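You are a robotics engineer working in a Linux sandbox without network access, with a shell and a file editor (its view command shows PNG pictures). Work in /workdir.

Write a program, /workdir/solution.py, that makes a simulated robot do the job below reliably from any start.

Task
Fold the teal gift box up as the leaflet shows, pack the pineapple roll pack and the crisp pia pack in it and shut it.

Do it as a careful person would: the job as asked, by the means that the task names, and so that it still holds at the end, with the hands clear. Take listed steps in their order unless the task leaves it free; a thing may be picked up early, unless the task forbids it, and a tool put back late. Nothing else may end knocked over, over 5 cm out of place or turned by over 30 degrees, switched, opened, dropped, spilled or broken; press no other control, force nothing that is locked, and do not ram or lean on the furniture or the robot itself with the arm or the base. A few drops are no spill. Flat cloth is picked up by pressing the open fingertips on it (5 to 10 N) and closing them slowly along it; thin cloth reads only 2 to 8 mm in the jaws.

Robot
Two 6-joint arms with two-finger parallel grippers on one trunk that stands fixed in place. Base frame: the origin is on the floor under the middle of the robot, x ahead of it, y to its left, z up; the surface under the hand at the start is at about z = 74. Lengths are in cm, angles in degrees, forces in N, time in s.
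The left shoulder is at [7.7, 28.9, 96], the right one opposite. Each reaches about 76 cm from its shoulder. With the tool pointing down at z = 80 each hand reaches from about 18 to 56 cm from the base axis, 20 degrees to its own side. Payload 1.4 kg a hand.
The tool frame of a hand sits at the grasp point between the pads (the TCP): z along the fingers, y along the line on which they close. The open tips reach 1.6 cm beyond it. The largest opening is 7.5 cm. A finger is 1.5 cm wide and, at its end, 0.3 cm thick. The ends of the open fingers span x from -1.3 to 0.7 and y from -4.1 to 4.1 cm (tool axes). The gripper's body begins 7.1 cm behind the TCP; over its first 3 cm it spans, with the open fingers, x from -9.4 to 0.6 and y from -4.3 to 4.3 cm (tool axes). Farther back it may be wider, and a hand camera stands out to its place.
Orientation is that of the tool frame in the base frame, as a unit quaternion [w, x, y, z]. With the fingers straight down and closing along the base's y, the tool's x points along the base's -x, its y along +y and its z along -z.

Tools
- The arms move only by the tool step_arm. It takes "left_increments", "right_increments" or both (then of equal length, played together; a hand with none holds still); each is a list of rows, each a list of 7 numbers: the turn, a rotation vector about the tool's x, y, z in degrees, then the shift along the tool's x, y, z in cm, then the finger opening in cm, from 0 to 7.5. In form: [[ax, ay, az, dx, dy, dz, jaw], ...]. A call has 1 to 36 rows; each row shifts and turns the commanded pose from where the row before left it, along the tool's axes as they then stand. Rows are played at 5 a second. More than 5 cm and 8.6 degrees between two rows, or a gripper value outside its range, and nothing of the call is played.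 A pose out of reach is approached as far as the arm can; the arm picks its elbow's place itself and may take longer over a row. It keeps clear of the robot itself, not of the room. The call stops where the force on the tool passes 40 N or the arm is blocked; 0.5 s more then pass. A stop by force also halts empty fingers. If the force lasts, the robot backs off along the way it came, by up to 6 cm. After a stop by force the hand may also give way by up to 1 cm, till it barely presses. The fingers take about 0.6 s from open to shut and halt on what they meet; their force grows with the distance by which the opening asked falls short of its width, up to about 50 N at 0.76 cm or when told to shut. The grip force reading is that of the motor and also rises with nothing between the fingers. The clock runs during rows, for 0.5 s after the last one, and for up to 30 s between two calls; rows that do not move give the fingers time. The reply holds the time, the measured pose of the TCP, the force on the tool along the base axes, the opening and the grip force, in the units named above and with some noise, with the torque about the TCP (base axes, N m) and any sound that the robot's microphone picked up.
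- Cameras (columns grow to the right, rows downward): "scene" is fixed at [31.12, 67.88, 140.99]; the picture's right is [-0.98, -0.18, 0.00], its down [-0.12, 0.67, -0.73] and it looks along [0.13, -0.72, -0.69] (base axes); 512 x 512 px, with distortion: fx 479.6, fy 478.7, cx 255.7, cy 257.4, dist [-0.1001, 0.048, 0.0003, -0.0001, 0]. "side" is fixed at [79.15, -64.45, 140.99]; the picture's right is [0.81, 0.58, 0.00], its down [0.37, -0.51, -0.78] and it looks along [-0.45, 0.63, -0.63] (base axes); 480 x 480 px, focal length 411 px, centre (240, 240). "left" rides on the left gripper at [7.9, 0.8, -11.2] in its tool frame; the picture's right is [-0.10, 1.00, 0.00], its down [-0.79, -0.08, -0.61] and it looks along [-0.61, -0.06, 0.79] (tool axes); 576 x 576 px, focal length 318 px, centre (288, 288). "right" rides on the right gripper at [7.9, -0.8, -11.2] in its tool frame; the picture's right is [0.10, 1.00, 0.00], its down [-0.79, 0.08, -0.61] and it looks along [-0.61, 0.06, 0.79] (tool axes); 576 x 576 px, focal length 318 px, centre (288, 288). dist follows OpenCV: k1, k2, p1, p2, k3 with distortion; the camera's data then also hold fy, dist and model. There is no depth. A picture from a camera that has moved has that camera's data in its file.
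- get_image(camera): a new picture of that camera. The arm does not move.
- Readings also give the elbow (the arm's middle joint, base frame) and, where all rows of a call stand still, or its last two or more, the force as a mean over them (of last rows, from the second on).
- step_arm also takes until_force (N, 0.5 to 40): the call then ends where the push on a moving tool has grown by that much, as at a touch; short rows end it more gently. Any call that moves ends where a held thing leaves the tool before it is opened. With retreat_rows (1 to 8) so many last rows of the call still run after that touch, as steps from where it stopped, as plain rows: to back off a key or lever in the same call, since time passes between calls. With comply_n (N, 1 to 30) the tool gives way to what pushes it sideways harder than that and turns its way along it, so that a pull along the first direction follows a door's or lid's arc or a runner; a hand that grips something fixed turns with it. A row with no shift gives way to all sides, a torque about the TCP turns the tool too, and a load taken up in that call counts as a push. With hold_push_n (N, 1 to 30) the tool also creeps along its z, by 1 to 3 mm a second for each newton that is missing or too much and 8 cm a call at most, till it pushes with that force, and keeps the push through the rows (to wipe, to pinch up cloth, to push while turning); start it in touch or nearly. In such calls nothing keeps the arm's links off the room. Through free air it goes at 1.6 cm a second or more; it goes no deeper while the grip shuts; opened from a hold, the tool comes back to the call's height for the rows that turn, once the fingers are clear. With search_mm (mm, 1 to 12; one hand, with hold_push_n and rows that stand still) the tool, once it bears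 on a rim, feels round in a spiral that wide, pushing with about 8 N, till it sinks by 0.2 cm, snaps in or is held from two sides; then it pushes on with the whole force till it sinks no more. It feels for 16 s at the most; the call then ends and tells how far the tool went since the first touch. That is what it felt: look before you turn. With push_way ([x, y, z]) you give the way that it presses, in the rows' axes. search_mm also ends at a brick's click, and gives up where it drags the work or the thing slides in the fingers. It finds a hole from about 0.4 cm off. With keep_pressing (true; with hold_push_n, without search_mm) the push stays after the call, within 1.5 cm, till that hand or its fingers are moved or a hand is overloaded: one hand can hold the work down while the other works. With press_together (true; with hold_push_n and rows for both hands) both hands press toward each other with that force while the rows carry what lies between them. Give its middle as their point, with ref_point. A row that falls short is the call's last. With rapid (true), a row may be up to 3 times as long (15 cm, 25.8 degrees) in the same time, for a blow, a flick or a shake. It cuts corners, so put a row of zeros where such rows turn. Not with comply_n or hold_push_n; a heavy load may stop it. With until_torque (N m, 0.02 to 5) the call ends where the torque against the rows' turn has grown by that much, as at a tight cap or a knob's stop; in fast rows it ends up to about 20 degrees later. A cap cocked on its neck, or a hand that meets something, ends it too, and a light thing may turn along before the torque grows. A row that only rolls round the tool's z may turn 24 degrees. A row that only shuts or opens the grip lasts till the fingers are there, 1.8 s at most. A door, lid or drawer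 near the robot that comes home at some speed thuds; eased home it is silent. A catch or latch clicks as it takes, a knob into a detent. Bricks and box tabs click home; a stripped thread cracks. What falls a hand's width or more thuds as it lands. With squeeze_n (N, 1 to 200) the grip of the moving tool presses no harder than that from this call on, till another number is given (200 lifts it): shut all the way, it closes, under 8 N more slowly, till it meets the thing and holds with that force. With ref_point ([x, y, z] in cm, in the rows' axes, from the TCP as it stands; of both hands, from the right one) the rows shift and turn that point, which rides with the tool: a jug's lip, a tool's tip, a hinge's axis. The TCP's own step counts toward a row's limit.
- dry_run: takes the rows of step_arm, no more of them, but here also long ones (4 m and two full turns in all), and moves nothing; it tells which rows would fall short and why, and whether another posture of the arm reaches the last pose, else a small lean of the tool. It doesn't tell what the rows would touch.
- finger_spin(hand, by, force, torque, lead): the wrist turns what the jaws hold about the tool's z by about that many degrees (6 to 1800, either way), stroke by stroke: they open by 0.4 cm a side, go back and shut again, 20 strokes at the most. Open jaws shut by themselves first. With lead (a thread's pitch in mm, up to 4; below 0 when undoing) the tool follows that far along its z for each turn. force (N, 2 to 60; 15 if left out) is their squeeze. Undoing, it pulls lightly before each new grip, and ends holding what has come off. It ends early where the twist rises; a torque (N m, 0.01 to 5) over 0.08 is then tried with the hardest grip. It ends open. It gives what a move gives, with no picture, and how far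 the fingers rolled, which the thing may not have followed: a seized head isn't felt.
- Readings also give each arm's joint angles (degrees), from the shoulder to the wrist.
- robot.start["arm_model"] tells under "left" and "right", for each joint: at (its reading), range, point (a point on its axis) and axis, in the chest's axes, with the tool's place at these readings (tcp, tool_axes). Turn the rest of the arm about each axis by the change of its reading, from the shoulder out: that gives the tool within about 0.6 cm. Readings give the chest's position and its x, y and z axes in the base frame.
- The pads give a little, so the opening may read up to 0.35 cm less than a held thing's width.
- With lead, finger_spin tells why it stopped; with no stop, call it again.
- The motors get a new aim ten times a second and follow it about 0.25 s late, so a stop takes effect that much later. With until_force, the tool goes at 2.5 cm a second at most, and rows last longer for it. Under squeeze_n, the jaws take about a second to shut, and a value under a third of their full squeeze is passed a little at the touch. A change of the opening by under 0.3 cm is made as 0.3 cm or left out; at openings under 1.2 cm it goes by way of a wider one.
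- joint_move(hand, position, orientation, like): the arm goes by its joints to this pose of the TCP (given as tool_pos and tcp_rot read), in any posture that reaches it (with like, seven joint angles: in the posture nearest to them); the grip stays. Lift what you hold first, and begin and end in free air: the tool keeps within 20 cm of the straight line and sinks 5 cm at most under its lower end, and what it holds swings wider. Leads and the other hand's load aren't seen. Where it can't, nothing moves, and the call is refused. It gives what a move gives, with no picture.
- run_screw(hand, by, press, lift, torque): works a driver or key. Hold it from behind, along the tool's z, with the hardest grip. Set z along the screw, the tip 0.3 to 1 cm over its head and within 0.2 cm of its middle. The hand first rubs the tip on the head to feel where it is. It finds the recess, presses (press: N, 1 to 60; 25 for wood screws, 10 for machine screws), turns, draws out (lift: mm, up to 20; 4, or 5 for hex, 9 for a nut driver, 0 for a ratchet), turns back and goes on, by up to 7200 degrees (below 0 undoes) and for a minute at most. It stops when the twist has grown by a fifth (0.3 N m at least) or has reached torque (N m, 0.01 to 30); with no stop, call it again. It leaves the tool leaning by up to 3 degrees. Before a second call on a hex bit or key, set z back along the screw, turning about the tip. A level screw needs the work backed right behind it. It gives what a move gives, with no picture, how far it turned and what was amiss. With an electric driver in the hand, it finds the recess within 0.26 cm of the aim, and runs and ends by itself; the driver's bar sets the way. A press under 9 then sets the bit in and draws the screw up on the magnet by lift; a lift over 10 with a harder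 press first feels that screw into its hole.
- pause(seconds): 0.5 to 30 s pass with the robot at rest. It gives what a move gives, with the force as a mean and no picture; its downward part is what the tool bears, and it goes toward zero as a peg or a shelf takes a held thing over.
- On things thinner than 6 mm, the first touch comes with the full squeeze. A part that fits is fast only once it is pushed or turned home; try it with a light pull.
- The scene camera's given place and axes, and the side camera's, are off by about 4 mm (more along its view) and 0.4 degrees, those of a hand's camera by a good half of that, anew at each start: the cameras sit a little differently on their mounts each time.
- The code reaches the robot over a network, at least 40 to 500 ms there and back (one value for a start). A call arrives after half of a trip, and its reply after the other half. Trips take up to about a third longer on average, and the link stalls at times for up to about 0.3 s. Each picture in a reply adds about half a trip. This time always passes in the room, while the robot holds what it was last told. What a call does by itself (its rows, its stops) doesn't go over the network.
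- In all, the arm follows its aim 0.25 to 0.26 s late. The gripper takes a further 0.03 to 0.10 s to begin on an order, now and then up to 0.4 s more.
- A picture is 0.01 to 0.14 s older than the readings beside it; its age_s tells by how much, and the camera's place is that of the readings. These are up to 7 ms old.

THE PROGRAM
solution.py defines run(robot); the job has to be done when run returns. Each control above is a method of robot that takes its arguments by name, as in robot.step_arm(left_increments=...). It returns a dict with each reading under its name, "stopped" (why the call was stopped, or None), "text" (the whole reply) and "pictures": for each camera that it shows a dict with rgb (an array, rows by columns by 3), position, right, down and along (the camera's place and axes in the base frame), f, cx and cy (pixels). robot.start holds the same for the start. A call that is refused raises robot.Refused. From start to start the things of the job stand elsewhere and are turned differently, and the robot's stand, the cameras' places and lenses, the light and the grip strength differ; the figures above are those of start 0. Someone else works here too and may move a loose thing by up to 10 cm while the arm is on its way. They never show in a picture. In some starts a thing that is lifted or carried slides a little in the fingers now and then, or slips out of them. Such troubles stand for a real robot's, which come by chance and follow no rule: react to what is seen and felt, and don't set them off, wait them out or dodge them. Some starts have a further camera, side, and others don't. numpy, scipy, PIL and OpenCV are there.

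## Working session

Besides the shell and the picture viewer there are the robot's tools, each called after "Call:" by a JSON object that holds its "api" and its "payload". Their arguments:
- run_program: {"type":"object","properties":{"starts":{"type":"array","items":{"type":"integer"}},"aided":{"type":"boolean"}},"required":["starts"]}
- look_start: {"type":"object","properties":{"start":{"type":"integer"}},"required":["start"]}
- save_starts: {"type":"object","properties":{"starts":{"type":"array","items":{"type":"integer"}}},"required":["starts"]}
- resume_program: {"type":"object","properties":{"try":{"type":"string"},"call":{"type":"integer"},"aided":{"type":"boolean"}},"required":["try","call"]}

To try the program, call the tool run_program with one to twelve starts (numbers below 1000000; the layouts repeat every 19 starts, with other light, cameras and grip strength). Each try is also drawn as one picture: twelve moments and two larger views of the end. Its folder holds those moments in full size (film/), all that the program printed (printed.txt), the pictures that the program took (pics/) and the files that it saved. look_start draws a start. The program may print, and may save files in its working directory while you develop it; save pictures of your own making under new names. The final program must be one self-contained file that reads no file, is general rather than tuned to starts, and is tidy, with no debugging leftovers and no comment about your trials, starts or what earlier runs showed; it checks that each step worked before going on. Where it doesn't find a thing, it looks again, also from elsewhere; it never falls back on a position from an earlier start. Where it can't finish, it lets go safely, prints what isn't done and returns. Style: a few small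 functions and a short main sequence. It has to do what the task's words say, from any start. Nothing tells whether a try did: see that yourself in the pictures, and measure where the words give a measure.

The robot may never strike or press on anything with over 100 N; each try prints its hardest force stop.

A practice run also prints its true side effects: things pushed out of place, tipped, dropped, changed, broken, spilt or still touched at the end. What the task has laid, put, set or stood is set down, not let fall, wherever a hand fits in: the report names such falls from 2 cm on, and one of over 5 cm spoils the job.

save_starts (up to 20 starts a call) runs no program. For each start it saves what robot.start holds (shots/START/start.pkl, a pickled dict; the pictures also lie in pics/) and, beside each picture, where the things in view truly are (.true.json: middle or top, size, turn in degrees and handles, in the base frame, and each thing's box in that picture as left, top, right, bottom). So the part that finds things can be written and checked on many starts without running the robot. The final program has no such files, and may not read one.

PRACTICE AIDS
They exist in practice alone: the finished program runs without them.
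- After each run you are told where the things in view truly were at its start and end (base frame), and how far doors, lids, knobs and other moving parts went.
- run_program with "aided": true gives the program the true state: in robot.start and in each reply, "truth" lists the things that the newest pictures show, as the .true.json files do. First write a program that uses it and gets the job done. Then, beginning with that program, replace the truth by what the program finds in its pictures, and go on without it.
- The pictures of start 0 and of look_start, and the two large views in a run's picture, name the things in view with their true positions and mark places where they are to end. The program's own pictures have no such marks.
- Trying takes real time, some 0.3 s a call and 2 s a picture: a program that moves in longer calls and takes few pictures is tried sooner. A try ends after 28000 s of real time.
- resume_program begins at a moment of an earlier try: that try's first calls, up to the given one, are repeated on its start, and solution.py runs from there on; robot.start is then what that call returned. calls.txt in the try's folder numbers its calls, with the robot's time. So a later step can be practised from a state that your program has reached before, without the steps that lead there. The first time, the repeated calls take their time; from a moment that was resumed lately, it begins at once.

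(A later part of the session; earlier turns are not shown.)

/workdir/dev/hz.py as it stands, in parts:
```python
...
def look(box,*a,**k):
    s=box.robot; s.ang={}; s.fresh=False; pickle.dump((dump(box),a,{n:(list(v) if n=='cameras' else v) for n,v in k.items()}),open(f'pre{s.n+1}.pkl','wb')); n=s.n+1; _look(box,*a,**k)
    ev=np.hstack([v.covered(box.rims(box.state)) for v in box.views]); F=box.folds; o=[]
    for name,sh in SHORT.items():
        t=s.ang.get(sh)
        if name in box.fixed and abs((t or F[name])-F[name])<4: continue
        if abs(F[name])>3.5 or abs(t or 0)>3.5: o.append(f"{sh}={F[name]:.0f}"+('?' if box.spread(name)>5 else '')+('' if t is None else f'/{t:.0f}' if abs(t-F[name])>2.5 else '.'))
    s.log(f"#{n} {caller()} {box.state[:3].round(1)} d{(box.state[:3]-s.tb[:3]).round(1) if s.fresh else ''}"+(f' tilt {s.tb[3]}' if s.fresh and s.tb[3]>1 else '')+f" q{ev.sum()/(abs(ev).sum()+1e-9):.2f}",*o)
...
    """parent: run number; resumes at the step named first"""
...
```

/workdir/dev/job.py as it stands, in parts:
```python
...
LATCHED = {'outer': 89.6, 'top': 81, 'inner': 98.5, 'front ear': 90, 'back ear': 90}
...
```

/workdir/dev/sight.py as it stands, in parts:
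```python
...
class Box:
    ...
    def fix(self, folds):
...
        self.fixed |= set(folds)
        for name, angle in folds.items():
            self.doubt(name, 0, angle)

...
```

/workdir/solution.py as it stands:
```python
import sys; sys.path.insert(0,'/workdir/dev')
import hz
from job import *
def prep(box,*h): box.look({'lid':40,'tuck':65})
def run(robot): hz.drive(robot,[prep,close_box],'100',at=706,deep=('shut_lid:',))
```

```bash
cd /workdir && cat dev/core.py && cat dev/hz.py
```

```text
import re

import cv2
import numpy as np
from scipy.optimize import lsq_linear
from scipy.spatial.transform import Rotation

TABLE = 74.0
JOINTS = [0, 1, 3, 4, 5, 6]
STICTION = np.array([.42, .95, .88, .9, .7, .75])
SAG = np.array([0, -.15, -.17, 0, 0, 0])
STIFFNESS = np.array([75, 75, 75, 11, 10, 10.])
DOWN = np.diag([-1., 1, -1])
TIP = np.array([.6, 0, 1.3])
OPEN = 7.5
EX, EY, EZ = np.eye(3)


class Trouble(Exception):
    """A step cannot be carried on."""


def turn(axis, degrees):
    return cv2.Rodrigues(np.radians(degrees) * np.asarray(axis, float))[0]


def turn_vector(rotation):
    return np.degrees(Rotation.from_matrix(rotation).as_rotvec())


def frame(rotation=np.eye(3), origin=(0, 0, 0)):
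    pose = np.eye(4)
    pose[:3, :3], pose[:3, 3] = rotation, origin
    return pose


def moved(pose, x=0., y=0., z=0.):
    return frame(origin=(x, y, z)) @ pose


def apply(pose, points):
    return np.asarray(points, float) @ pose[:3, :3].T + pose[:3, 3]


def gap(a, b):
    """Distance and angle between two poses."""
    cosine = (np.trace(a[:3, :3].T @ b[:3, :3]) - 1) / 2
    return np.linalg.norm(a[:3, 3] - b[:3, 3]), np.degrees(np.arccos(np.clip(cosine, -1, 1)))


def blend(a, b, share):
    twist = turn_vector(a[:3, :3].T @ b[:3, :3])
    return frame(a[:3, :3] @ turn(twist, share), a[:3, 3] + share * (b[:3, 3] - a[:3, 3]))


def attitude(heading, pitch=25, lean=0):
    """Fingers down, tilted to point along the heading by pitch and to its left by lean."""
    return turn(EZ, heading) @ turn(EX, lean) @ turn(EY, -pitch) @ DOWN


def hand_at(point, rotation, aside=0.):
    """The tool pose that puts the fingertip, or a point aside of it, at a point."""
    return frame(rotation, np.asarray(point, float) - rotation @ (TIP + aside * EY))


class Arm:
    """Kinematics of one arm, its calibration and what it was last told."""

    def __init__(self, start, side):
        chest, model = np.array(start['chest position']), start['arm_model'][side]
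        self.side, self.sign = side, 1 if side == 'left' else -1
        self.zero = np.array(model['at'])[JOINTS]
        self.low, self.high = (np.array(model['range'])[JOINTS] + [3, -3]).T
        self.low[2] = 22
        self.pivots = np.array(model['point'])[JOINTS] + chest
        axes = np.array(model['axis'])[JOINTS]
        self.axes = axes / np.linalg.norm(axes, axis=1)[:, None]
        self.home = frame(Rotation.from_matrix(np.array(model['tool_axes']).T).as_matrix(), model['tcp'] + chest)
        self.error, self.levelled = np.zeros(9), 0.
        self.jaw = OPEN
        self.read(start)
        self.sent = self.reading
        self.rebase()

    def chain(self, joints):
        link, axes, pivots = np.eye(4), [], []
        for axis, pivot, angle in zip(self.axes, self.pivots, joints - self.zero):
            axes.append(link[:3, :3] @ axis)
            pivots.append(apply(link, pivot))
            rotation = turn(axis, angle)
            link = link @ frame(rotation, pivot - rotation @ pivot)
        return link @ self.home, np.array(axes), np.array(pivots)

    def invert(self, pose, joints, offset=0):
        limits = np.array([self.low, self.high]) + offset
        joints = np.clip(joints, *limits)
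        for stride in 30 * .8 ** np.arange(25):
            now, axes, pivots = self.chain(joints)
            miss = np.r_[pose[:3, 3] - now[:3, 3], 7 * np.radians(turn_vector(pose[:3, :3] @ now[:3, :3].T))]
            if np.linalg.norm(miss) < .005:
                break
            slope = np.r_[np.cross(axes, now[:3, 3] - pivots).T, 7 * axes.T]
            joints = joints + lsq_linear(np.radians(slope), miss, np.clip(limits - joints, -stride, stride), 'bvls').x
        return joints, np.linalg.norm(miss)

    def droop(self, joints):
        """How far the hand's weight bends the wrist beyond its reading."""
        pose, axes, pivots = self.chain(joints)
        return .09 * np.cross(apply(pose, (-2, 0, -14)) - pivots[3], -EZ) @ axes[3] * np.eye(6)[3]

    def true_pose(self, joints=None, error=None):
        joints = self.joints if joints is None else joints
        error = self.error if error is None else error
        return frame(origin=error[6:]) @ self.chain(joints + error[:6] + self.droop(joints))[0]

    def solve(self, pose, near):
        """The joint readings at which the tool truly has this pose, and by how much they miss it."""
        offset = self.error[:6] + self.droop(near)
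        joints, miss = self.invert(frame(origin=-self.error[6:]) @ pose, near + offset, offset)
        return joints - self.error[:6] - self.droop(joints - offset), miss

    def leeway(self, pose):
        """The degrees left to the nearest joint's stop at a pose; below zero where it is out of reach or too near the trunk."""
        joints, miss = self.solve(pose, self.solve(pose, self.zero)[0])
        return min(*joints - self.low, *self.high - joints, 4 * self.room(joints)) - 8 * miss

    def room(self, joints):
        """How far hand, camera and wrist stay clear of the trunk."""
        pose, _, pivots = self.chain(joints)
        parts = np.r_[apply(pose, [(7.9, 0, -11.2), (0, 0, -8), (0, 0, 0)]), pivots[3:4]]
        return min(parts[:, 0] - (19.4, 20.8, 20.8, 19.9) + np.maximum(np.abs(parts[:, 1]) - 30, 0) + 9 * (parts[:, 2] > (88.5, 88.5, 88.5, 200)))

    def read(self, reply):
        w, x, y, z = reply[self.side + '_tcp_rot']
        self.reading = frame(Rotation.from_quat([x, y, z, w]).as_matrix(), reply[self.side + '_tool_pos'])
        self.joints = self.invert(self.reading, np.array(reply[self.side + '_joint angles'])[JOINTS])[0]
        self.width, self.squeeze = reply[self.side + '_width'], reply[self.side + '_gripper_force']

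    def rebase(self):
        """Carry on from where the arm stands."""
        self.aim, self.goal = self.joints, self.true_pose()
        self.drag, self.trim, self.push = np.zeros(6), np.zeros(6), np.zeros(3)

    def order(self):
        """The pose to command so that the soft joints come to their aim against friction and load."""
        pose, axes, pivots = self.chain(self.aim)
        torque = np.cross(axes, (apply(pose, TIP) - pivots) / 100) @ self.push
        joints = self.aim + self.drag + self.trim + SAG + np.degrees(torque / STIFFNESS)
        return moved(self.chain(joints)[0], x=max(-self.room(joints), 0))

    def orders(self, count=1):
        return count * [(self.order(), float(self.jaw))]

    def rows(self, pose, jaw):
        """Rows from the last commanded pose to this one."""
        start, self.sent = self.sent, pose
        distance, angle = gap(start, pose)
        count = int(max(distance / 4.8, angle / 8.3)) + 1
        twist, shift = turn_vector(start[:3, :3].T @ pose[:3, :3]) / count, (pose[:3, 3] - start[:3, 3]) / count
        return [[*twist.tolist(), *(shift @ start[:3, :3] @ turn(twist, i)).tolist(), jaw] for i in range(count)]

    def links(self):
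        """Points along the arm from the shoulder to the wrist."""
        pivots = self.chain(self.joints)[2]
        return np.vstack([np.linspace(pivots[i], pivots[i + 1], 7) for i in (1, 2)])

    def tip(self, aside=0.):
        return apply(self.true_pose(), TIP + aside * EY)

    def lag(self):
        return np.linalg.norm(self.tip() - apply(self.true_pose(self.aim), TIP))

    def level(self, height):
        """Correct the calibration by a touch: the fingertip stands at this height."""
        total = np.clip(self.levelled + height - self.tip()[2], -.35, .35)
        self.error[8] += total - self.levelled
        self.levelled = total
        self.goal = self.true_pose(self.aim)


class Hand(Arm):
    """An arm that moves."""

    def __init__(self, robot, side, other=None):
        super().__init__(robot.start, side)
        self.robot, self.clicks = robot, 0
        self.other = other or Hand(robot, 'right' if side == 'left' else 'left', self)

    def plan(self, *poses, jaw=None, push=(0, 0, 0), step=3., swing=7., rest=1):
        """Orders through the poses, with an opening and a force to exert: one for all poses or one for each."""
        pushes = np.broadcast_to(np.asarray(push, float), (len(poses), 3))
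        jaws = np.broadcast_to(self.jaw if jaw is None else jaw, len(poses))
        way, aim, goal, force, opening = [], self.aim, self.goal, self.push, jaws[0]
        for pose, wanted, width in zip(poses, pushes, jaws):
            distance, angle = gap(goal, pose)
            count = int(max(distance / step, angle / swing, np.linalg.norm(wanted - force) / 9)) + 1
            for share in np.arange(1, count + 1) / count:
                aim, miss = self.solve(blend(goal, pose, share), aim)
                if miss > 6:
                    raise Trouble(f'the {self.side} hand cannot reach {np.round(pose[:3, 3])}')
                way.append((aim, force + share * (wanted - force), opening + share * (width - opening)))
            goal, force, opening = pose, wanted, width
        self.goal, orders = goal, []
        for aim, self.push, self.jaw in way:
            self.drag = np.clip(self.drag + 10 * (aim - self.aim), -STICTION, STICTION)
            self.aim, self.trim = aim, self.trim * .7
            orders += self.orders()
        return orders + self.orders(rest)

    def move(self, *poses, squeeze=None, **how):
        play({self: self.plan(*poses, **how)}, **({'squeeze_n': squeeze} if squeeze else {}))

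    def settle(self, within=.15, tries=3, limit=2.):
        """Correct what friction and load have left of the way to the goal."""
        for _ in range(tries):
            if self.lag() < within:
                break
            if self.lag() > 5:
                raise Trouble(f'the {self.side} hand is caught')
            miss = self.aim - self.joints
            off = np.abs(miss) > [.08, .1, .1, .2, .2, .3]
            onward = miss * self.drag > .5 * np.abs(miss) * STICTION
            self.trim = np.clip(self.trim + off * miss * np.where(onward, 1, .4), -limit * 20 / STIFFNESS ** .6, limit * 20 / STIFFNESS ** .6)
            self.drag = np.where(off, np.sign(miss) * STICTION, self.drag)
            play({self: self.orders(2)})

    def grip(self, jaw, squeeze=200, rest=4):
        self.jaw = jaw
        play({self: self.orders(rest)}, squeeze_n=squeeze)


def play(plans, **options):
    """Play the orders of one hand or of both together."""
    robot, done, length = next(iter(plans)).robot, 0, max(map(len, plans.values()))
    while done < length:
        rows, owners, before = {hand: [] for hand in plans}, [], {hand: hand.sent for hand in plans}
        while done < length and len(owners) < 33:
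            new = {hand: hand.rows(*orders[min(done, len(orders) - 1)]) for hand, orders in plans.items()}
            count = max(map(len, new.values()))
            for hand in plans:
                rows[hand] += new[hand] + (count - len(new[hand])) * [[0.] * 6 + new[hand][-1][6:]]
            done += 1
            owners += count * [done]
        try:
            reply = robot.step_arm(**{hand.side + '_increments': rows[hand] for hand in plans}, **options)
        except robot.Refused as refusal:
            for hand in plans:
                hand.sent = before[hand]
            raise Trouble(str(refusal))
        lost = re.search(r'row (\d+).*held thing left', reply['stopped'] or '')
        hitch = reply['stopped'] or next((line for line in reply['text'].split('\n') if 'short' in line), None)
        for hand in plans:
            hand.read(reply)
            if reply['stopped']:
                hand.sent = hand.reading
        hand.clicks = hand.other.clicks = hand.clicks + reply['text'].count('click')
        if reply['stopped'] and hand.other not in plans:
            hand.other.read(reply)
            hand.other.sent = hand.other.reading
            play({hand.other: hand.other.orders()})
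        if lost:
            done = owners[int(lost[1]) - 1]
        elif hitch:
            raise Trouble(hitch)
"""dev harness: logs every call and look, saves states for resuming"""
import sys,glob,pickle,os,traceback,time; sys.path.insert(0,'/workdir/dev')
import job
from job import *
np.set_printoptions(precision=2,suppress=True,linewidth=220)
SHORT={'front':'F','back':'B','left front ear':'LFe','right front ear':'RFe','left back ear':'LBe','right back ear':'RBe','left outer':'LO','left top':'LT','left inner':'LI','right outer':'RO','right top':'RT','right inner':'RI','lid':'lid','left wing':'LW','right wing':'RW','tuck':'tk'}
def short(n):
    n=n[14:].replace('wall top','top').replace(' wall','').replace('lid wing','wing').replace(' flap',''); return SHORT.get(n)
def caller():
    S=[f for f in traceback.extract_stack() if f.filename.endswith(('job.py','solution.py')) and f.name not in('run','insist','<lambda>','<dictcomp>','<genexpr>')]
    return '>'.join(f.name for f in S[-2:])+(f':{S[-1].lineno}' if S else '')
class Spy:
    def __init__(s,robot): s._r=robot; s.start=robot.start; s.Refused=robot.Refused; s.n=0; s.box=None; s.ang={}; s.shown={}; s.tb=None; s.packs={}; s.out=open('log.txt','a'); s.clock=0; s.take(robot.start)
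    def take(s,r):
        for t in r.get('truth') or []:
            n=t['name']
            if n=='teal gift box': s.tb=np.array([*t['centre'][:2],(t['yaw']+270)%360-180,t['tilt']]); s.fresh=True
            elif 'pack' in n: s.packs[n[:5]]=np.array([*t['centre'],t['yaw'],t['tilt']])
            elif short(n): s.ang[short(n)]=t['now']
    def log(s,*a): print(*a,file=s.out,flush=True)
    def __getattr__(s,n):
        f=getattr(s._r,n)
        def g(**k):
            s.n+=1
            try: r=f(**k)
            except s.Refused as e: s.log(f'! #{s.n} REFUSED {caller()} {str(e)[:300]}'); s.n-=1; raise
            s.take(r); s.clock=r.get('clock',s.clock)
            if n=='step_arm':
                o=[]
                for side,H in s.box.hands.items():
                    H.read(r)
                    if side+'_increments' in k: pickle.dump((s.n,side,caller(),H.aim,H.joints,H.drag,H.trim,H.push,np.array(k[side+'_increments'])),open('kin.pkl','ab'))
                    if side+'_increments' in k: o.append(f"{side[0].upper()} at {apply(np.linalg.inv(s.box.pose),H.tip()).round(1)} err {(H.tip()-apply(H.goal,TIP)).round(1)} w {H.width:.2f}/{H.squeeze:.0f} F {np.round(r[side+'_contact_force'])} gap {gap(H.sent,H.reading)[0]:.1f}")
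                s.log(f'  {s.n} {s.clock} {caller()}',*o,*[l for l in r['text'].split('\n') if l.startswith('heard')])
                if r['stopped'] or 'short' in r['text']: s.log(f'! #{s.n} {caller()}',r['stopped'],[l[:300] for l in r['text'].split('\n') if 'short' in l])
                if DEEP and any(d in caller() for d in DEEP): s.peek()
            return r
        return g
    def peek(s):
        s.ang={}; s.get_image(camera='side' if 'side' in s.box.cameras else 'scene'); s.log('      true',s.tb,' '.join(f'{k}={s.ang[k]:.0f}' for k in SHORT.values() if k in s.ang and abs(s.ang[k]-s.shown.get(k,0))>1)); s.shown.update({k:v for k,v in s.ang.items() if abs(v-s.shown.get(k,0))>1})
DEEP=()
def dump(box):
    keep=box.robot,box.views; box.views=[]
    for o in (box,*box.hands.values()): o.robot=None
    b=pickle.dumps(box); box.views=keep[1]
    for o in (box,*box.hands.values()): o.robot=keep[0]
    return b
_look=Box.look
def look(box,*a,**k):
    s=box.robot; s.ang={}; s.fresh=False; pickle.dump((dump(box),a,{n:(list(v) if n=='cameras' else v) for n,v in k.items()}),open(f'pre{s.n+1}.pkl','wb')); n=s.n+1; _look(box,*a,**k)
    ev=np.hstack([v.covered(box.rims(box.state)) for v in box.views]); F=box.folds; o=[]
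    for name,sh in SHORT.items():
        t=s.ang.get(sh)
        if name in box.fixed and abs((t or F[name])-F[name])<4: continue
        if abs(F[name])>3.5 or abs(t or 0)>3.5: o.append(f"{sh}={F[name]:.0f}"+('?' if box.spread(name)>5 else '')+('' if t is None else f'/{t:.0f}' if abs(t-F[name])>2.5 else '.'))
    s.log(f"#{n} {caller()} {box.state[:3].round(1)} d{(box.state[:3]-s.tb[:3]).round(1) if s.fresh else ''}"+(f' tilt {s.tb[3]}' if s.fresh and s.tb[3]>1 else '')+f" q{ev.sum()/(abs(ev).sum()+1e-9):.2f}",*o)
Box.look=look
def wrap(name):
    f=getattr(job,name)
    def g(views,colour,*a,**k):
        p=f(views,colour,*a,**k); s=SPY[0]
        s.log(f'#{s.n} {caller()} {name} {colour}',None if p is None else np.r_[p[:3,3],np.degrees(np.arctan2(p[1,0],p[0,0]))].round(1),'true',s.packs.get('pinea' if colour=='yellow' else 'crisp')); return p
    setattr(job,name,g)
wrap('find_pack'); wrap('fit_pack'); SPY=[None]
def drive(robot,steps=None,parent=None,first=None,deep=(),at=None):
    """parent: run number; resumes at the step named first"""
    global DEEP; DEEP=deep
    s=SPY[0]=Spy(robot); steps=steps or [f for f,_ in job.STEPS]; start=os.getcwd().split('_')[-1]
    if parent:
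        d=f'/workdir/runs/{parent}_{start}/'
        s.n,b=(at-1,pickle.load(open(d+f'pre{at}.pkl','rb'))[0]) if at else pickle.load(open(d+f'at_{first}.pkl','rb')); box=pickle.loads(b)
        for o in (box,*box.hands.values()): o.robot=s
        L,R=box.hands.values(); L.other,R.other=R,L
        for H in L,R: H.__dict__.setdefault('levelled',0.); H.clicks=0
        box.__dict__.setdefault('fixed',set()); box.__dict__.setdefault('filled',False)
        names=[f.__name__ for f in steps]; steps=steps[names.index(first) if first in names else 0:]
    else: L=Hand(s,'left'); box=Box(s,[L,L.other])
    s.box=box
    for f in steps:
        pickle.dump((s.n,dump(box)),open(f'at_{f.__name__}.pkl','wb')); s.log(f'== {f.__name__} after call {s.n} t={s.clock}')
        try: f(box,*box.hands.values())
        except Trouble as e: print('STOP in',f.__name__,str(e)[:200]); s.log('== STOP',e); return
    pickle.dump((s.n,dump(box)),open('at_end.pkl','wb')); s.log(f'== end after call {s.n} t={s.clock}')
```

```bash
cd /workdir && cat dev/model.py dev/sight.py
```

```text
from core import *

CARD = .3


def mirrored(half):
    return half + [(x, -y) for x, y in half[::-1]]


def blank_panels():
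    """Each panel of the flat blank: its parent, its crease (a point and an axis) and its outline."""
    ear = [(6.15, 8), (6.15, 13.4), (10, 13.4), (11.55, 10.7), (11.65, 8)]
    panels = {
        'base': (None, (0, 0), EX, mirrored([(-5.85, 8.25), (5.85, 8.25)])),
        'front': ('base', (-5.85, 0), EY, mirrored([(-10.85, .3), (-11.3, .9), (-11.85, 1), (-11.85, 8), (-5.85, 8)])),
        'back': ('base', (5.85, 0), -EY, mirrored([(5.85, 8), (11.95, 8)])),
        'lid': ('back', (11.95, 0), -EY, mirrored([(11.95, 7.2), (23.4, 7.2)])),
        'tuck': ('lid', (23.4, 0), -EY, mirrored([(23.4, 6.7), (26.8, 6.7), (27.9, 6.4), (28.55, 5.6), (28.8, 4.7)]))}
    for side, sign in ('left', 1), ('right', -1):
        for name, parent, outline in (
                ('front ear', 'front', [(-x, y) for x, y in ear[::-1]]),
                ('back ear', 'back', ear),
                ('wing', 'lid', [(12, 7.2), (12.6, 8.8), (13.5, 10), (15, 11.3), (16.8, 12.35), (20.6, 12.35), (22.7, 7.2)]),
                ('outer', 'base', [(-5.85, 8.25), (-5.85, 14.35), (5.85, 14.35), (5.85, 8.25)]),
                ('top', f'{side} outer', [(-5.6, 14.35), (-5.6, 15.1), (5.6, 15.1), (5.6, 14.35)]),
                ('inner', f'{side} top', [(-5.4, 15.1), (-5.25, 20.9), (5.25, 20.9), (5.4, 15.1)])):
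            outline = [(x, sign * y) for x, y in outline][::sign]
            panels[f'{side} {name}'] = (parent, outline[0], sign * EX, outline)
    return panels


PANELS = blank_panels()


def panel_pose(name, folds):
    """Where a panel of the flat blank goes in the box's frame when the creases stand at these angles."""
    parent, point, axis, _ = PANELS[name]
    if parent is None:
        return np.eye(4)
    pivot, rotation = np.array([*point, CARD / 2]), turn(axis, folds.get(name, 0))
    return panel_pose(parent, folds) @ frame(rotation, pivot - rotation @ pivot)
from model import *
from scipy.ndimage import map_coordinates
from scipy.spatial import cKDTree

FOLDS = list(PANELS)[1:]
FINGER = np.array([(.55, 4.49, -1), (.55, 4.03, 1.55), (.55, 3.76, 1.6), (-.3, 3.74, 1.6), (-2, 3.74, -.3)])
PACK_CORNERS = np.mgrid[-5:6:10, -2.6:3:5.2, 0:2:1.8].reshape(3, -1).T
SLIDE = {'x': 1.2, 'y': 1.2, 'yaw': 4}
SHRINK = 3


def twist(numbers):
    return frame(turn(numbers[3:6], 1), numbers[:3])


def place(x, y, yaw):
    return frame(turn(EZ, yaw), (x, y, TABLE))


def along_outline(corners, spacing):
    """Evenly spaced points of a line through the corners, and the way that it runs at each."""
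    points, ways = [], []
    for a, b in zip(corners, corners[1:]):
        count = int(np.linalg.norm(b - a) / spacing) + 1
        points += [a + (b - a) * (i + .5) / count for i in range(count)]
        ways += count * [(b - a) / np.linalg.norm(b - a)]
    return np.array(points), np.array(ways)


RIMS = [along_outline(np.array([(x, y, CARD / 2) for x, y in outline + outline[:1]]), .7) for *_, outline in PANELS.values()]
RIM, RIM_WAY = map(np.vstack, zip(*RIMS))
RIM_PANEL = np.repeat(np.arange(len(RIMS)), [len(points) for points, _ in RIMS])


def box_rims(box, folds):
    """The points along all panels' rims, with the rims' ways and the panels' normals there."""
    poses = np.array([box @ panel_pose(name, folds) for name in PANELS])[RIM_PANEL]
    points, ways = (np.einsum('nij,nj->ni', poses[:, :3, :3], vectors) for vectors in (RIM, RIM_WAY))
    return points + poses[:, :3, 3], ways, poses[:, :3, 2]


def sample(image, pixels):
    return map_coordinates(image, [pixels[..., 1], pixels[..., 0]], order=1, output=float)


def square_to(ways):
    return ways[:, ::-1] * [1, -1] / (np.linalg.norm(ways, axis=1, keepdims=True) + 1e-9)


class View:
    """A picture with its camera."""

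    def __init__(self, camera, picture):
        self.camera, self.lens = camera, picture
        axes = np.array([picture['right'], picture['down'], picture['along']]).T
        self.given = self.pose = frame(Rotation.from_matrix(axes).as_matrix(), picture['position'])
        self.red, self.green, self.blue = cv2.GaussianBlur(picture['rgb'].astype(np.float32), (0, 0), .7).transpose(2, 0, 1) + 8

    def project(self, points, pose=None):
        """Pixels and depths of points."""
        pose, lens = self.pose if pose is None else pose, self.lens
        local = (points - pose[:3, 3]) @ pose[:3, :3]
        rays = local[..., :2] / np.maximum(local[..., 2:], .5)
        if 'dist' in lens:
            radius = np.minimum((rays ** 2).sum(-1, keepdims=True), 1)
            rays = rays * (1 + lens['dist'][0] * radius + lens['dist'][1] * radius ** 2)
        return rays * (lens['f'], lens.get('fy', lens['f'])) + (lens['cx'] - .5, lens['cy'] - .5), local[..., 2]

    def sort_pixels(self, hiding):
        """Tell card (1) from what lies beside it (-1); the dark hands, and what is round the hiding points, are neither (0)."""
        teal = (self.green > 1.43 * self.red) & (self.blue < 1.3 * self.green)
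        teal = cv2.morphologyEx(teal.astype(np.uint8), cv2.MORPH_OPEN, np.ones((3, 3)))
        self.clear = (np.maximum(self.red, self.green) > 78).astype(np.uint8)
        for pixel, depth in zip(*self.project(hiding)):
            if depth > 7:
                cv2.circle(self.clear, pixel.astype(int), int(5.5 * self.lens['f'] / depth), 0, -1)
        self.evidence = np.where(teal, 1, -1. * self.clear).astype(np.float32)
        self.coarse = cv2.resize(self.evidence, None, fx=1 / SHRINK, fy=1 / SHRINK, interpolation=cv2.INTER_AREA)
        self.trace_edges(teal)

    def trace_edges(self, teal):
        """Where the card ends against something other than the robot, finer than a pixel."""
        contours = [line[:, 0] for line in cv2.findContours(teal, cv2.RETR_LIST, cv2.CHAIN_APPROX_NONE)[0] if len(line) > 30]
        points = np.vstack(contours + [np.zeros((1, 2))])
        normals = square_to(np.vstack([np.roll(line, 3, 0) - np.roll(line, -3, 0) for line in contours] + [np.zeros((1, 2))]))
        across = points[:, None] + normals[:, None] * np.arange(-3, 7.1, .5)[:, None]
        red, green = sample(self.red, across) + 1e-6, sample(self.green, across)
        tint = green - red * (green[:, 14:].sum(1) / red[:, 14:].sum(1))[:, None]
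        share = np.clip(tint[:, 1:14] / np.maximum(tint[:, :2].mean(1, keepdims=True), 1), 0, 1)
        keep = (sample(self.clear, across[:, 17]) > .5) & (tint[:, :2].mean(1) > .25 * green[:, :2].mean(1))
        self.edges = np.c_[points + normals * (share.sum(1, keepdims=True) / 2 - 2.75), normals][keep]

    def faces(self, rims, pose=None):
        """Pixels and depths of the rims of those faces of the card that are turned to the camera."""
        points, _, normals = rims
        eye = (self.pose if pose is None else pose)[:3, 3]
        side = np.sign(((eye - points) * normals).sum(1, keepdims=True))
        return *self.project(points + side * normals * CARD / 2, pose), side

    def paint(self, pixels, shrink=1):
        mask = np.zeros((self.coarse if shrink > 1 else self.evidence).shape, np.uint8)
        corners = (((pixels + .5) / shrink - .5) * 8).astype(np.int32)
        for number in range(len(PANELS)):
            cv2.fillPoly(mask, [corners[RIM_PANEL == number]], 1, shift=3)
        return mask

    def covered(self, rims):
        """The evidence that a box of this shape covers, in square cm."""
        pixels, depths, _ = self.faces(rims)
        return self.coarse[self.paint(pixels, SHRINK) > 0] * (SHRINK * np.abs(depths).mean() / self.lens['f']) ** 2

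    def silhouette(self, rims):
        """The rim points that lie on the box's outline in the picture: numbers, pixels, outward normals and depths."""
        pixels, depths, side = self.faces(rims)
        normals = side * square_to(self.faces((rims[0] + .01 * rims[1], *rims[1:]))[0] - pixels)
        mask, size = self.paint(pixels), np.array(self.evidence.shape[::-1])
        covered = sample(mask, pixels[:, None] + normals[:, None] * np.array([-3, -1.5, 2.5, 5, 8])[:, None]) > .5
        shown = (covered == [1, 1, 0, 0, 0]).all(1) & (depths > 5) & ((pixels > 8) & (pixels < size - 8)).all(1)
        return np.flatnonzero(shown), pixels[shown], normals[shown], depths[shown]

    def match(self, rims, reach):
        """Pair points of the box's outline with the nearest edges that run alike."""
        numbers, pixels, normals, depths = self.silhouette(rims)
        scale = np.array([1, 1, 1.5 * reach, 1.5 * reach])
        distances, nearest = cKDTree(self.edges * scale).query(np.c_[pixels, normals] * scale)
        near = distances < reach
        return numbers[near], self.edges[nearest[near], :2], normals[near], np.hypot(1, .12 * self.lens['f'] / depths[near])


def finger_mount(views, mount):
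    """Correct a hand camera's place on the gripper by where it sees the open fingers."""
    light = np.log(np.percentile([view.green for view in views], 70, axis=0))
    points, ways = along_outline(FINGER, .15)
    points, ways = np.r_[points, points * (1, -1, 1)], np.r_[ways, ways * (-1, 1, -1)]
    normals = square_to(views[0].project(points + .01 * ways, mount)[0] - views[0].project(points, mount)[0])
    grid = np.mgrid[-5:6, -5:6, -5:6].reshape(3, -1).T
    for step in .12, .03:
        pixels = views[0].project(points - step * grid[:, None], mount)[0]
        contrast = np.minimum(sample(light, pixels - 1.5 * normals) - sample(light, pixels + 1.5 * normals), .7)
        mount = frame(origin=step * grid[contrast.sum(1).argmax()]) @ mount
    return mount


class Box:
    """What is known of the box's place and creases and of the cameras' errors: a mean and its covariance."""
    ARM_ERROR = [1, .5, .6, 4, 2, 2.5, 1.8, .5, .4] + 3 * [.13] + 3 * [.22]
    STAND_ERROR = 3 * [.5] + 3 * [.45] + 3 * [0] + 3 * [.04] + 3 * [.03]

    def __init__(self, robot, hands):
        self.robot, self.hands = robot, {hand.side: hand for hand in hands}
        self.cameras = list(robot.start['pictures'])
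        self.mounts = {side: np.linalg.inv(hand.reading) @ View(side, robot.start['pictures'][side]).given for side, hand in self.hands.items()}
        self.given_mounts = dict(self.mounts)
        self.names = ['x', 'y', 'yaw', *FOLDS, *[(camera, i) for camera in self.cameras for i in range(15)]]
        self.prior = np.hstack([np.zeros(3 + len(FOLDS))] + [self.ARM_ERROR if camera in self.hands else self.STAND_ERROR for camera in self.cameras])
        self.state, self.covariance = np.zeros(len(self.names)), np.diag(self.prior ** 2)
        self.views, self.fixed, self.filled = [], set(), False

    def __getitem__(self, name):
        return self.state[self.names.index(name)]

    def spread(self, name):
        i = self.names.index(name)
        return np.sqrt(self.covariance[i, i])

    def doubt(self, name, spread, expected=None):
        """Forget what was seen of a number, which is now thought to be about as expected."""
        i = self.names.index(name)
        self.covariance[i] = self.covariance[:, i] = 0
        self.covariance[i, i] = spread ** 2
        self.state[i] = self.state[i] if expected is None else expected

    def fix(self, folds):
        """These creases are locked from now on."""
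        self.fixed |= set(folds)
        for name, angle in folds.items():
            self.doubt(name, 0, angle)

    @property
    def pose(self):
        return place(*self.state[:3])

    @property
    def folds(self):
        return dict(zip(FOLDS, self.state[3:]))

    def height(self, name):
        """How high the middle of a panel stands over the table."""
        return apply(panel_pose(name, self.folds), (*np.mean(PANELS[name][3], 0), CARD / 2))[2]

    def rims(self, state):
        return box_rims(place(*state[:3]), dict(zip(FOLDS, state[3:])))

    def camera_pose(self, view, state):
        error, slop = np.split(state[self.names.index((view.camera, 0)):][:15], [9])
        if view.camera in self.hands:
            return self.hands[view.camera].true_pose(view.joints, error) @ self.mounts[view.camera] @ twist(slop)
        return view.given @ twist(error) @ twist(slop)

    def view(self, camera, picture=None):
        view = View(camera, picture or self.robot.get_image(camera=camera)['pictures'][camera])
        if camera in self.hands:
            hand = self.hands[camera]
            view.joints = hand.invert(view.given @ np.linalg.inv(self.given_mounts[camera]), hand.joints)[0]
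        strain = 4 if camera in self.hands and self.hands[camera].push.any() else 1
        for i in range(9, 15):
            self.doubt((camera, i), strain * self.prior[self.names.index((camera, i))], 0)
        view.pose = self.camera_pose(view, self.state)
        contents = [apply(self.pose, (0, 0, 2))] if self.filled else []
        view.sort_pixels(np.vstack([hand.links() for side, hand in self.hands.items() if side != camera] + contents))
        return view

    def search(self, views, reach, sweep):
        """Try places and turns of the box all about, and take the one that covers the most card."""
        for view in views:
            view.pose = self.camera_pose(view, self.state)
        inner = box_rims(np.eye(4), self.folds)[0]
        inner = np.vstack([.7 * inner[RIM_PANEL == i] + .3 * inner[RIM_PANEL == i].mean(0) for i in range(len(PANELS))])[::5]
        for step, reach, sweep in (2.5, reach, sweep), (.8, 3, 12):
            shifts = np.mgrid[-reach:reach + .1:step, -reach:reach + .1:step, 0:1].reshape(3, -1).T
            turns, scores = np.arange(-sweep, sweep + 1, 4 * step), []
            for yaw in turns:
                points = apply(place(*self.state[:3] + (0, 0, yaw)), inner) + shifts[:, None]
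                scores.append(sum(sample(view.coarse, view.project(points)[0] / SHRINK).sum(1) for view in views))
            best_turn, best_shift = np.unravel_index(np.argmax(scores), np.shape(scores))
            self.state[:3] += (*shifts[best_shift, :2], turns[best_turn])

    def scan(self, views):
        """A rough fit by area, one doubtful number after the other."""
        spreads = np.sqrt(np.diag(self.covariance))
        doubtful = [i for i in np.argsort(-spreads) if i < 3 + len(FOLDS) and spreads[i] > (.5 if i < 2 else 2 if i == 2 else 5)]

        def merit(state):
            rims = self.rims(state)
            return sum(view.covered(rims).sum() for view in views) - (((state - self.state)[doubtful] / spreads[doubtful]) ** 2).sum() / 2

        state = self.state.copy()
        for steps in np.linspace(-3, 3, 9), np.linspace(-1.2, 1.2, 7), np.linspace(-.4, .4, 5):
            for i in doubtful:
                state = max(state + np.outer(steps * spreads[i], np.eye(len(state))[i]), key=merit)
        return state

    def offsets(self, views, matches, state):
        """How far each matched point of the outline lies outside its edge, in units of the edge's noise."""
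        rims = self.rims(state)
        return np.hstack([((view.faces([part[numbers] for part in rims], self.camera_pose(view, state))[0] - edges) * normals).sum(1) / noise
                          for view, (numbers, edges, normals, noise) in zip(views, matches)])

    def fit(self, views, reaches=(16, 10, 6, 4, 3)):
        """Weigh the pictures' edges against what was known before."""
        live = np.flatnonzero(np.diag(self.covariance) > 0)
        known, state = np.linalg.inv(self.covariance[np.ix_(live, live)]), self.scan(views)
        for reach in reaches:
            rims = self.rims(state)
            for view in views:
                view.pose = self.camera_pose(view, state)
            matches = [view.match(rims, reach) for view in views]
            offsets = self.offsets(views, matches, state)
            slope = np.array([self.offsets(views, matches, state + .01 * unit) - offsets for unit in np.eye(len(state))[live]]).T / .01
            change = np.zeros(len(live))
            for _ in range(6):
                weighted = slope.T * .25 / (1 + ((offsets + slope @ change) / (reach / 5)) ** 2)
                information = weighted @ slope + known
                change = -np.linalg.solve(information, weighted @ offsets + known @ (state - self.state)[live])
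            state[live] += change
        self.state, self.covariance[np.ix_(live, live)] = state, np.linalg.inv(information)

    def evidence(self):
        return np.hstack([view.covered(self.rims(self.state)) for view in self.views])

    def fits(self):
        """Whether the box covers card, and little else, in the last pictures."""
        evidence = self.evidence()
        return evidence.sum() > max(.7 * np.abs(evidence).sum(), 60)

    def photograph(self, cameras=None):
        self.views = [self.view(camera) for camera in cameras or self.cameras]

    def look(self, expected=None, loose=1., creep=2., reaches=(16, 10, 6, 4, 3), cameras=None):
        """Measure the box anew. It may have slid, its creases may have crept, and some should now be as expected."""
        self.photograph(cameras)
        expected = expected or {}
        for name in set(FOLDS) - self.fixed:
            self.doubt(name, 15 if name in expected else creep, expected.get(name))
        for name, spread in SLIDE.items() if loose else ():
            self.doubt(name, loose * spread, expected.get(name))
        before = self.state.copy(), self.covariance.copy()
        self.fit(self.views, reaches)
        if not self.fits():
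            near = self.evidence().sum(), self.state, self.covariance
            self.state, self.covariance = before
            self.search(self.views, 12.5, 40)
            for name, spread in SLIDE.items():
                self.doubt(name, spread)
            self.fit(self.views, reaches)
            if self.evidence().sum() < near[0] + 20:
                _, self.state, self.covariance = near

    def calibrate_hands(self, final=False):
        """Hand what is known of the arms' errors over to them."""
        for side, hand in self.hands.items():
            hand.error = np.array([self[side, i] for i in range(9)])
            hand.goal = hand.true_pose(hand.aim)
            for i in range(9 * final):
                self.doubt((side, i), 0)


def pack_evidence(view, colour):
    """Where a picture shows a pack of this colour (1) and where something else (-1)."""
    warm, purple = view.red / view.green, view.red * view.blue / view.green ** 2
    shown = (purple < .75) & (warm > .92) if colour == 'yellow' else (purple > 1.3) & (warm > 1.3)
    shown = cv2.medianBlur(shown.astype(np.uint8), 3)
    evidence = -np.abs(view.evidence)
    for contour in cv2.findContours(shown, cv2.RETR_EXTERNAL, cv2.CHAIN_APPROX_SIMPLE)[0]:
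        cv2.fillConvexPoly(evidence, cv2.convexHull(contour), 1)
    return evidence


def pack_cover(views, evidences, pose):
    """The evidence that a pack at this pose covers, in square cm; near views count for more."""
    covered = []
    for view, evidence in zip(views, evidences):
        pixels, depths = view.project(apply(pose, PACK_CORNERS))
        mask = cv2.fillConvexPoly(np.zeros(evidence.shape, np.uint8), cv2.convexHull((8 * pixels).astype(np.int32)), 1, shift=3)
        covered.append(evidence[mask > 0] * (depths.min() > 3) * 25 * depths.mean() / view.lens['f'] ** 2)
    return np.hstack(covered)


def fit_pack(views, colour, pose, freedom=(5, 0, 1), least=.6):
    """Shift and turn a pack's pose until it fits the pictures; None if they do not show it there."""
    evidences = [pack_evidence(view, colour) for view in views]
    for step in 2, 1, .6, .3, .15, .07:
        for unit in np.diag([.5, .5, .5, 5, 5, 12])[list(freedom)]:
            trials = [pose @ twist(count * step * unit) for count in (0, -1, 1, -2, 2, -3, 3)]
            pose = max(trials, key=lambda trial: pack_cover(views, evidences, trial).sum())
    covered = pack_cover(views, evidences, pose)
    return pose if covered.sum() > max(least * np.abs(covered).sum(), 6) else None


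def find_pack(views, colour):
    """The pose of a pack that lies somewhere on the table, or None."""
    grid = np.mgrid[14:72:1., -62:63:1., TABLE + 1:TABLE + 2].transpose(1, 2, 3, 0)[:, :, 0]
    votes = sum(sample(np.maximum(pack_evidence(view, colour), -.3), view.project(grid)[0]) for view in views)
    x, y, _ = grid.reshape(-1, 3)[cv2.GaussianBlur(votes, (0, 0), 2).argmax()]
    return fit_pack(views, colour, place(x, y, 0), least=.45)
```

```bash
cd /workdir && cat > solution.py <<'E'
import sys; sys.path.insert(0,'/workdir/dev')
import hz
from job import *
def prep(box,*h):
    box.filled=True
    for s in 'left','right': box.fix({f'{s} {p}':a for p,a in LATCHED.items()})
    box.fix({'front':89.5,'back':89.6}); box.look()
def run(robot): hz.drive(robot,[prep,close_box],'097','end',deep=('shut_lid:','guide_tuck:'))
E
tail -3 runs/097_start14/log.txt
```

```text
  640 945.5 let_slip>withdraw:52 R at [ -9.4 -28.   20.1] err [ 0.  -0.1  0.1] w 0.00/43 F [3. 0. 0.] gap 0.8
#641 fold_wings>sweep_wing:513 [41.6  1.4  3.4] d[-0.6  0.2  0.4] q0.44 F=91. B=87/90 LFe=85 RFe=84 LBe=83 RBe=80 LO=89. LT=84/81 LI=105/98 RO=96/90 RT=4/80 RI=53/99 LW=93?. RW=91/95
== end after call 644 t=945.5
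```

Call:
{"api": "resume_program", "payload": {"try": "097_start14", "call": 644, "aided": true}}

```text
start 14: the program ran to its end; ended at 1057 s after 91 calls; force stops 0; side effects: none; picture: runs/102_start14/film.png
truly, at the start (base frame, cm): teal gift box middle [43.9, 5.6, 74.1], turned -108.0 degrees; pineapple roll pack middle [61.5, 30.3, 74.9], turned -22.0 degrees; teal gift box inside top [44.3, 5.5, 74.3], turned -108.0 degrees; crisp pia pack middle [43.2, -22.9, 74.9], turned 22.0 degrees; teal gift box right front ear middle [32.2, -1.7, 74.1], turned to -0.0 degrees (shut 90.0, open 0.0); teal gift box right inner wall middle [38.2, -11.6, 74.1], turned to 0.0 degrees (shut 90.0, open 0.0); teal gift box right wall top middle [39.3, -8.4, 74.1], turned to 0.0 degrees (shut 90.0, open 0.0); teal gift box right outer wall middle [40.3, -5.2, 74.1], turned to -0.0 degrees (shut 90.0, open 0.0); teal gift box front wall middle [35.4, 8.4, 74.1], turned to 0.0 degrees (shut 90.0, open 0.0); teal gift box right back ear middle [49.0, -7.2, 74.1], turned to 0.0 degrees (shut 90.0, open 0.0); teal gift box back wall middle [52.4, 2.8, 74.1], turned to -0.0 degrees (shut 90.0, open 0.0); teal gift box left front ear middle [38.8, 18.5, 74.1], turned to -0.0 degrees (shut 90.0, open 0.0); teal gift box right lid wing middle [57.9, -8.9, 74.1], turned to 0.0 degrees (shut 90.0, open 0.0); teal gift box left outer wall middle [47.5, 16.5, 74.1], turned to -0.0 degrees (shut 90.0, open 0.0); teal gift box left inner wall middle [49.5, 22.9, 74.1], turned to 0.0 degrees (shut 90.0, open 0.0); teal gift box lid middle [60.8, 0.1, 74.1], turned to -0.0 degrees (shut 90.0, open 0.0)
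truly, at the end (base frame, cm): teal gift box middle [41.7, 2.7, 74.1], turned -92.0 degrees; pineapple roll pack middle [41.4, 3.3, 75.2], turned -2.0 degrees; teal gift box inside top [42.1, 2.7, 74.3], turned -92.0 degrees; crisp pia pack middle [41.9, 2.3, 77.0], turned -2.0 degrees; teal gift box left lid wing middle [42.6, 9.7, 83.7], turned to 94.5 degrees (shut 90.0, open 0.0); teal gift box left wall top middle [42.1, 10.7, 80.3], turned to 81.0 degrees (shut 90.0, open 0.0); teal gift box tuck flap middle [38.2, 2.9, 89.1], turned to 63.6 degrees (shut 90.0, open 0.0); teal gift box left outer wall middle [42.1, 11.1, 77.2], turned to 89.6 degrees (shut 90.0, open 0.0); teal gift box left inner wall middle [42.1, 10.4, 77.4], turned to 98.3 degrees (shut 90.0, open 0.0); teal gift box right lid wing middle [42.0, -4.3, 83.7], turned to 94.7 degrees (shut 90.0, open 0.0); teal gift box lid middle [44.2, 2.6, 84.9], turned to 34.8 degrees (shut 90.0, open 0.0); teal gift box right wall top middle [41.4, -5.3, 80.3], turned to 80.4 degrees (shut 90.0, open 0.0); teal gift box right outer wall middle [41.4, -5.6, 77.2], turned to 89.6 degrees (shut 90.0, open 0.0); teal gift box right inner wall middle [41.4, -4.9, 77.4], turned to 98.9 degrees (shut 90.0, open 0.0); teal gift box front wall middle [35.8, 3.0, 77.2], turned to 89.5 degrees (shut 90.0, open 0.0); teal gift box back wall middle [47.6, 2.5, 77.2], turned to 91.0 degrees (shut 90.0, open 0.0)
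truly, parts that move: teal gift box right front ear turns from 90 (shut) to 0 (open) degrees: -0 at the start, -0 to -0 on the way, -0 at the end; teal gift box right inner wall turns from 90 (shut) to 0 (open) degrees: 0 at the start, 0 to 98.9 on the way, 98.9 at the end; teal gift box right wall top turns from 90 (shut) to 0 (open) degrees: 0 at the start, 0 to 80.4 on the way, 80.4 at the end; teal gift box right outer wall turns from 90 (shut) to 0 (open) degrees: -0 at the start, -0 to 89.6 on the way, 89.6 at the end; teal gift box front wall turns from 90 (shut) to 0 (open) degrees: 0 at the start, 0 to 89.5 on the way, 89.5 at the end; teal gift box right back ear turns from 90 (shut) to 0 (open) degrees: 0 at the start, 0 to 0 on the way, 0 at the end; teal gift box back wall turns from 90 (shut) to 0 (open) degrees: -0 at the start, -0 to 91.3 on the way, 91 at the end; teal gift box left front ear turns from 90 (shut) to 0 (open) degrees: -0 at the start, -0 to -0 on the way, -0 at the end
STOP in close_box could not shut the lid
```

```bash
cd /workdir && cat dev/ld; grep -n "guide_tuck" runs/102_start14/log.txt | head -1; sed -n '/guide_tuck/,$p' runs/102_start14/log.txt | cut -c1-200
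```

```text
#!/bin/bash
# dev/ld RUN START FROM TO [exclude]: calls with deep truth
/workdir/dev/ll $1 $2 $3 $4 | grep -vE "withdraw|${5:-zzz}" | sed -E 's/ F \[.*gap [0-9.]+//; s/^ true /@/' | awk '/^@/{printf " %s",$0; next}{printf "\n%s",$0}' | cut -c1-170
18:  670 994.3 shut_lid>guide_tuck:573 L at [ 5.5 -0.2 26.5] err [-0.3 -0.2 -0.2] w 6.02/0 F [-3.  2. -0.] gap 1.0
  670 994.3 shut_lid>guide_tuck:573 L at [ 5.5 -0.2 26.5] err [-0.3 -0.2 -0.2] w 6.02/0 F [-3.  2. -0.] gap 1.0
      true [42.9  1.7  3.   0. ] F=90 B=90 LO=90 LT=81 LI=98 RO=90 RT=80 RI=99 LW=95 RW=95 tk=49
  672 996.4 shut_lid>guide_tuck:574 L at [ 5.4 -0.  24.5] err [-0.1 -0.   0.2] w 6.02/0 F [1. 0. 2.] gap 1.1
      true [42.9  1.7  3.   0. ] 
  674 998.0 shut_lid>guide_tuck:575 L at [ 5.7  0.2 24.2] err [ 0.2  0.2 -0. ] w 6.02/0 F [ 0. -0.  2.] gap 1.1
      true [42.9  1.7  3.   0. ] 
  676 999.5 shut_lid>guide_tuck:575 L at [ 5.5 -0.  24.4] err [-0.  -0.   0.1] w 6.02/0 F [ 3. -1. -1.] gap 0.6
      true [42.9  1.7  3.   0. ] 
  678 1002.6 shut_lid>guide_tuck:580 L at [ 3.  -0.  20.3] err [-0.  -0.   0.5] w 5.99/0 F [-1.  1.  5.] gap 4.0
      true [42.9  1.7  3.   0. ] lid=5 tk=85
  680 1004.1 shut_lid>guide_tuck:581 L at [ 3. -0. 20.] err [ 0.  -0.   0.3] w 5.99/0 F [-3.  3.  4.] gap 3.7
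      true [42.9  1.7  3.   0. ] tk=91
  682 1005.6 shut_lid>guide_tuck:581 L at [ 3.  -0.  19.8] err [ 0.1 -0.   0. ] w 5.99/0 F [-4.  4.  4.] gap 3.8
      true [42.9  1.7  3.   0. ] tk=96
#684 shut_lid>guide_tuck:582 [42.2  1.9  3.5] d[-0.7  0.2  0.5] q0.79 lid=5. LW=93. RW=92/95 tk=98.
  688 1015.2 shut_lid>guide_tuck:580 L at [ 0.2 -0.2 14.3] err [ 0.6 -0.2  1.8] w 4.31/2 F [ 2. -0.  5.] gap 1.6
      true [42.9  1.7  4.   0. ] B=91 lid=25 tk=100
  690 1017.1 shut_lid>guide_tuck:580 L at [-0.9 -0.2 13.1] err [-0.4 -0.2  0.6] w 4.31/2 F [ 2. -0.  4.] gap 1.3
      true [42.9  1.7  4.   0. ] lid=35 tk=103
  692 1018.7 shut_lid>guide_tuck:581 L at [-0.6 -0.2 12.5] err [-0.1 -0.2  0. ] w 4.31/1 F [-2.  0.  5.] gap 2.6
      true [43.2  1.7  4.   0. ] lid=37 tk=107
#694 shut_lid>guide_tuck:582 [42.6  2.   4. ] d[-0.6  0.3 -0. ] q0.76 lid=39. LW=93. RW=92/95 tk=106.
  698 1024.9 guide_tuck>back_up:559 R at [ 9.2 -1.6  4. ] err [0.1 0.5 0.5] w 0.00/39 F [-8. -2.  0.] gap 0.8
  699 1026.7 guide_tuck>back_up:560 R at [ 6.8 -2.3  3.1] err [ 0.5 -0.2 -0.4] w 0.00/39 F [ 8.  1. -1.] gap 1.2
  700 1027.9 guide_tuck>back_up:561 R at [ 6.6 -2.1  3.5] err [ 0.3 -0.1 -0. ] w 0.00/39 F [ 8.  2. -0.] gap 1.9
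  701 1029.6 shut_lid>guide_tuck:580 L at [-2.3 -0.  10.4] err [-0.5 -0.  -0.2] w 4.31/2 F [ 2. -1.  3.] gap 1.0
      true [43.1  1.8  2.   0. ] lid=52 tk=112
  703 1031.2 shut_lid>guide_tuck:581 L at [-2.2  0.1 10.4] err [-0.4  0.1 -0.2] w 4.29/1 F [ 1. -2.  2.] gap 1.8
      true [43.1  1.8  2.   0. ] 
  705 1032.7 shut_lid>guide_tuck:581 L at [-2.   0.2 10.4] err [-0.2  0.2 -0.2] w 4.29/1 F [-4.  1.  0.] gap 2.7
      true [43.3  1.9  2.   0. ] tk=114
#707 shut_lid>guide_tuck:582 [42.6  2.2  2. ] d[-0.7  0.3  0. ] q0.81 lid=55/52 LW=93. RW=92/95 tk=124?/114
  711 1037.0 shut_lid>guide_tuck:580 L at [-3.3  0.2  8.1] err [-0.2  0.2 -0.1] w 4.29/1 F [-1.  0.  5.] gap 1.4
      true [43.3  2.3 -1.   0. ] lid=66 tk=111
  713 1038.5 shut_lid>guide_tuck:581 L at [-3.1  0.3  8.1] err [-0.1  0.3 -0.1] w 4.31/1 F [-5.  2.  4.] gap 1.2
      true [43.3  2.3 -1.   0. ] 
  715 1040.0 shut_lid>guide_tuck:581 L at [-3.3  0.1  7.9] err [-0.2  0.1 -0.3] w 4.31/2 F [-6.  4.  5.] gap 1.1
      true [43.3  2.3 -1.   0. ] lid=67
#717 shut_lid>guide_tuck:582 [42.7  2.5 -0.8] d[-0.6  0.2  0.2] q0.79 lid=70/67 LW=93. RW=92/95 tk=117?/111
  721 1044.6 close_box>shut_lid:596 L at [-2.9 -0.4  8.5] err [ 1.7 -0.4  1.2] w 7.50/0 F [-2.  1.  4.] gap 3.3
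      true [43.1  2.3 -1.   0. ] lid=49 tk=67
#723 close_box>shut_lid:597 [42.6  2.5 -0.9] d[-0.5  0.2  0.1] q0.82 lid=54/49 LW=93. RW=92/95 tk=65/67
  727 1049.6 close_box>shut_lid:602 L at [-4.1  0.1 14.4] err [0.2 0.1 0.1] w 7.50/0 F [ 0. -1. -3.] gap 1.2
      true [41.7  2.7 -2.   0. ] lid=36 tk=64
  729 1052.2 close_box>shut_lid:603 R at [  8.8 -16.4   8.2] err [ 0.1 -0.4 -0.3] w 0.00/39 F [ 1. -0. -2.] gap 1.6
      true [41.7  2.7 -2.   0. ] 
  731 1055.5 shut_lid>withdraw:57 L at [-9.  22.6 23. ] err [-0.1  0.3 -0. ] w 7.50/0 F [-2. -1. -2.] gap 0.3 R at [ -8.2 -27.8  23.2] err [-0.1 -0.1  0.2] w 7.50/0 F [2. 0. 2.] gap 0.8
#732 close_box>shut_lid:605 [41.2  3.  -1.9] d[-0.5  0.3  0.1] q0.73 lid=37. LW=93. RW=92/95 tk=63.
== STOP could not shut the lid
```

```bash
cd /workdir && ls runs/102_start14/pics | tail -40 | tr '\n' ' '; cat dev/sh.py
```

```text
768_left.json 768_left.png 769_side.json 769_side.png 771_side.json 771_side.png 773_side.json 773_side.png 775_side.json 775_side.png 776_scene.json 776_scene.png 777_right.json 777_right.png 778_left.json 778_left.png 779_side.json 779_side.png 781_side.json 781_side.png 782_scene.json 782_scene.png 783_right.json 783_right.png 784_left.json 784_left.png 785_side.json 785_side.png 787_side.json 787_side.png 789_side.json 789_side.png 791_scene.json 791_scene.png 792_right.json 792_right.png 793_left.json 793_left.png 794_side.json 794_side.png import sys,glob
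from PIL import Image
d=glob.glob(f'/workdir/runs/{sys.argv[1]}_start{sys.argv[2]}')[0]; n=sys.argv[3:]; S=480 if len(n)<4 else 400; C=min(len(n),4 if len(n)!=6 else 3)
o=Image.new('RGB',(S*C,S*((len(n)-1)//C+1)))
for i,k in enumerate(n):
    k,*crop=k.split(':'); m=Image.open(glob.glob(f'{d}/pics/{int(k):03d}_*.png')[0])
    if crop: x,y,r=map(int,crop); m=m.crop((x-r,y-r,x+r,y+r))
    o.paste(m.resize((S,S),Image.LANCZOS),(S*(i%C),S*(i//C)))
o.save('/tmp/a.png')
```

```bash
cd /workdir && python3 dev/sh.py 102 14 776:250:250:70 779:240:240:70 778 777 782:250:250:70 785:240:240:70 784 783
```

```text
(no output)
```

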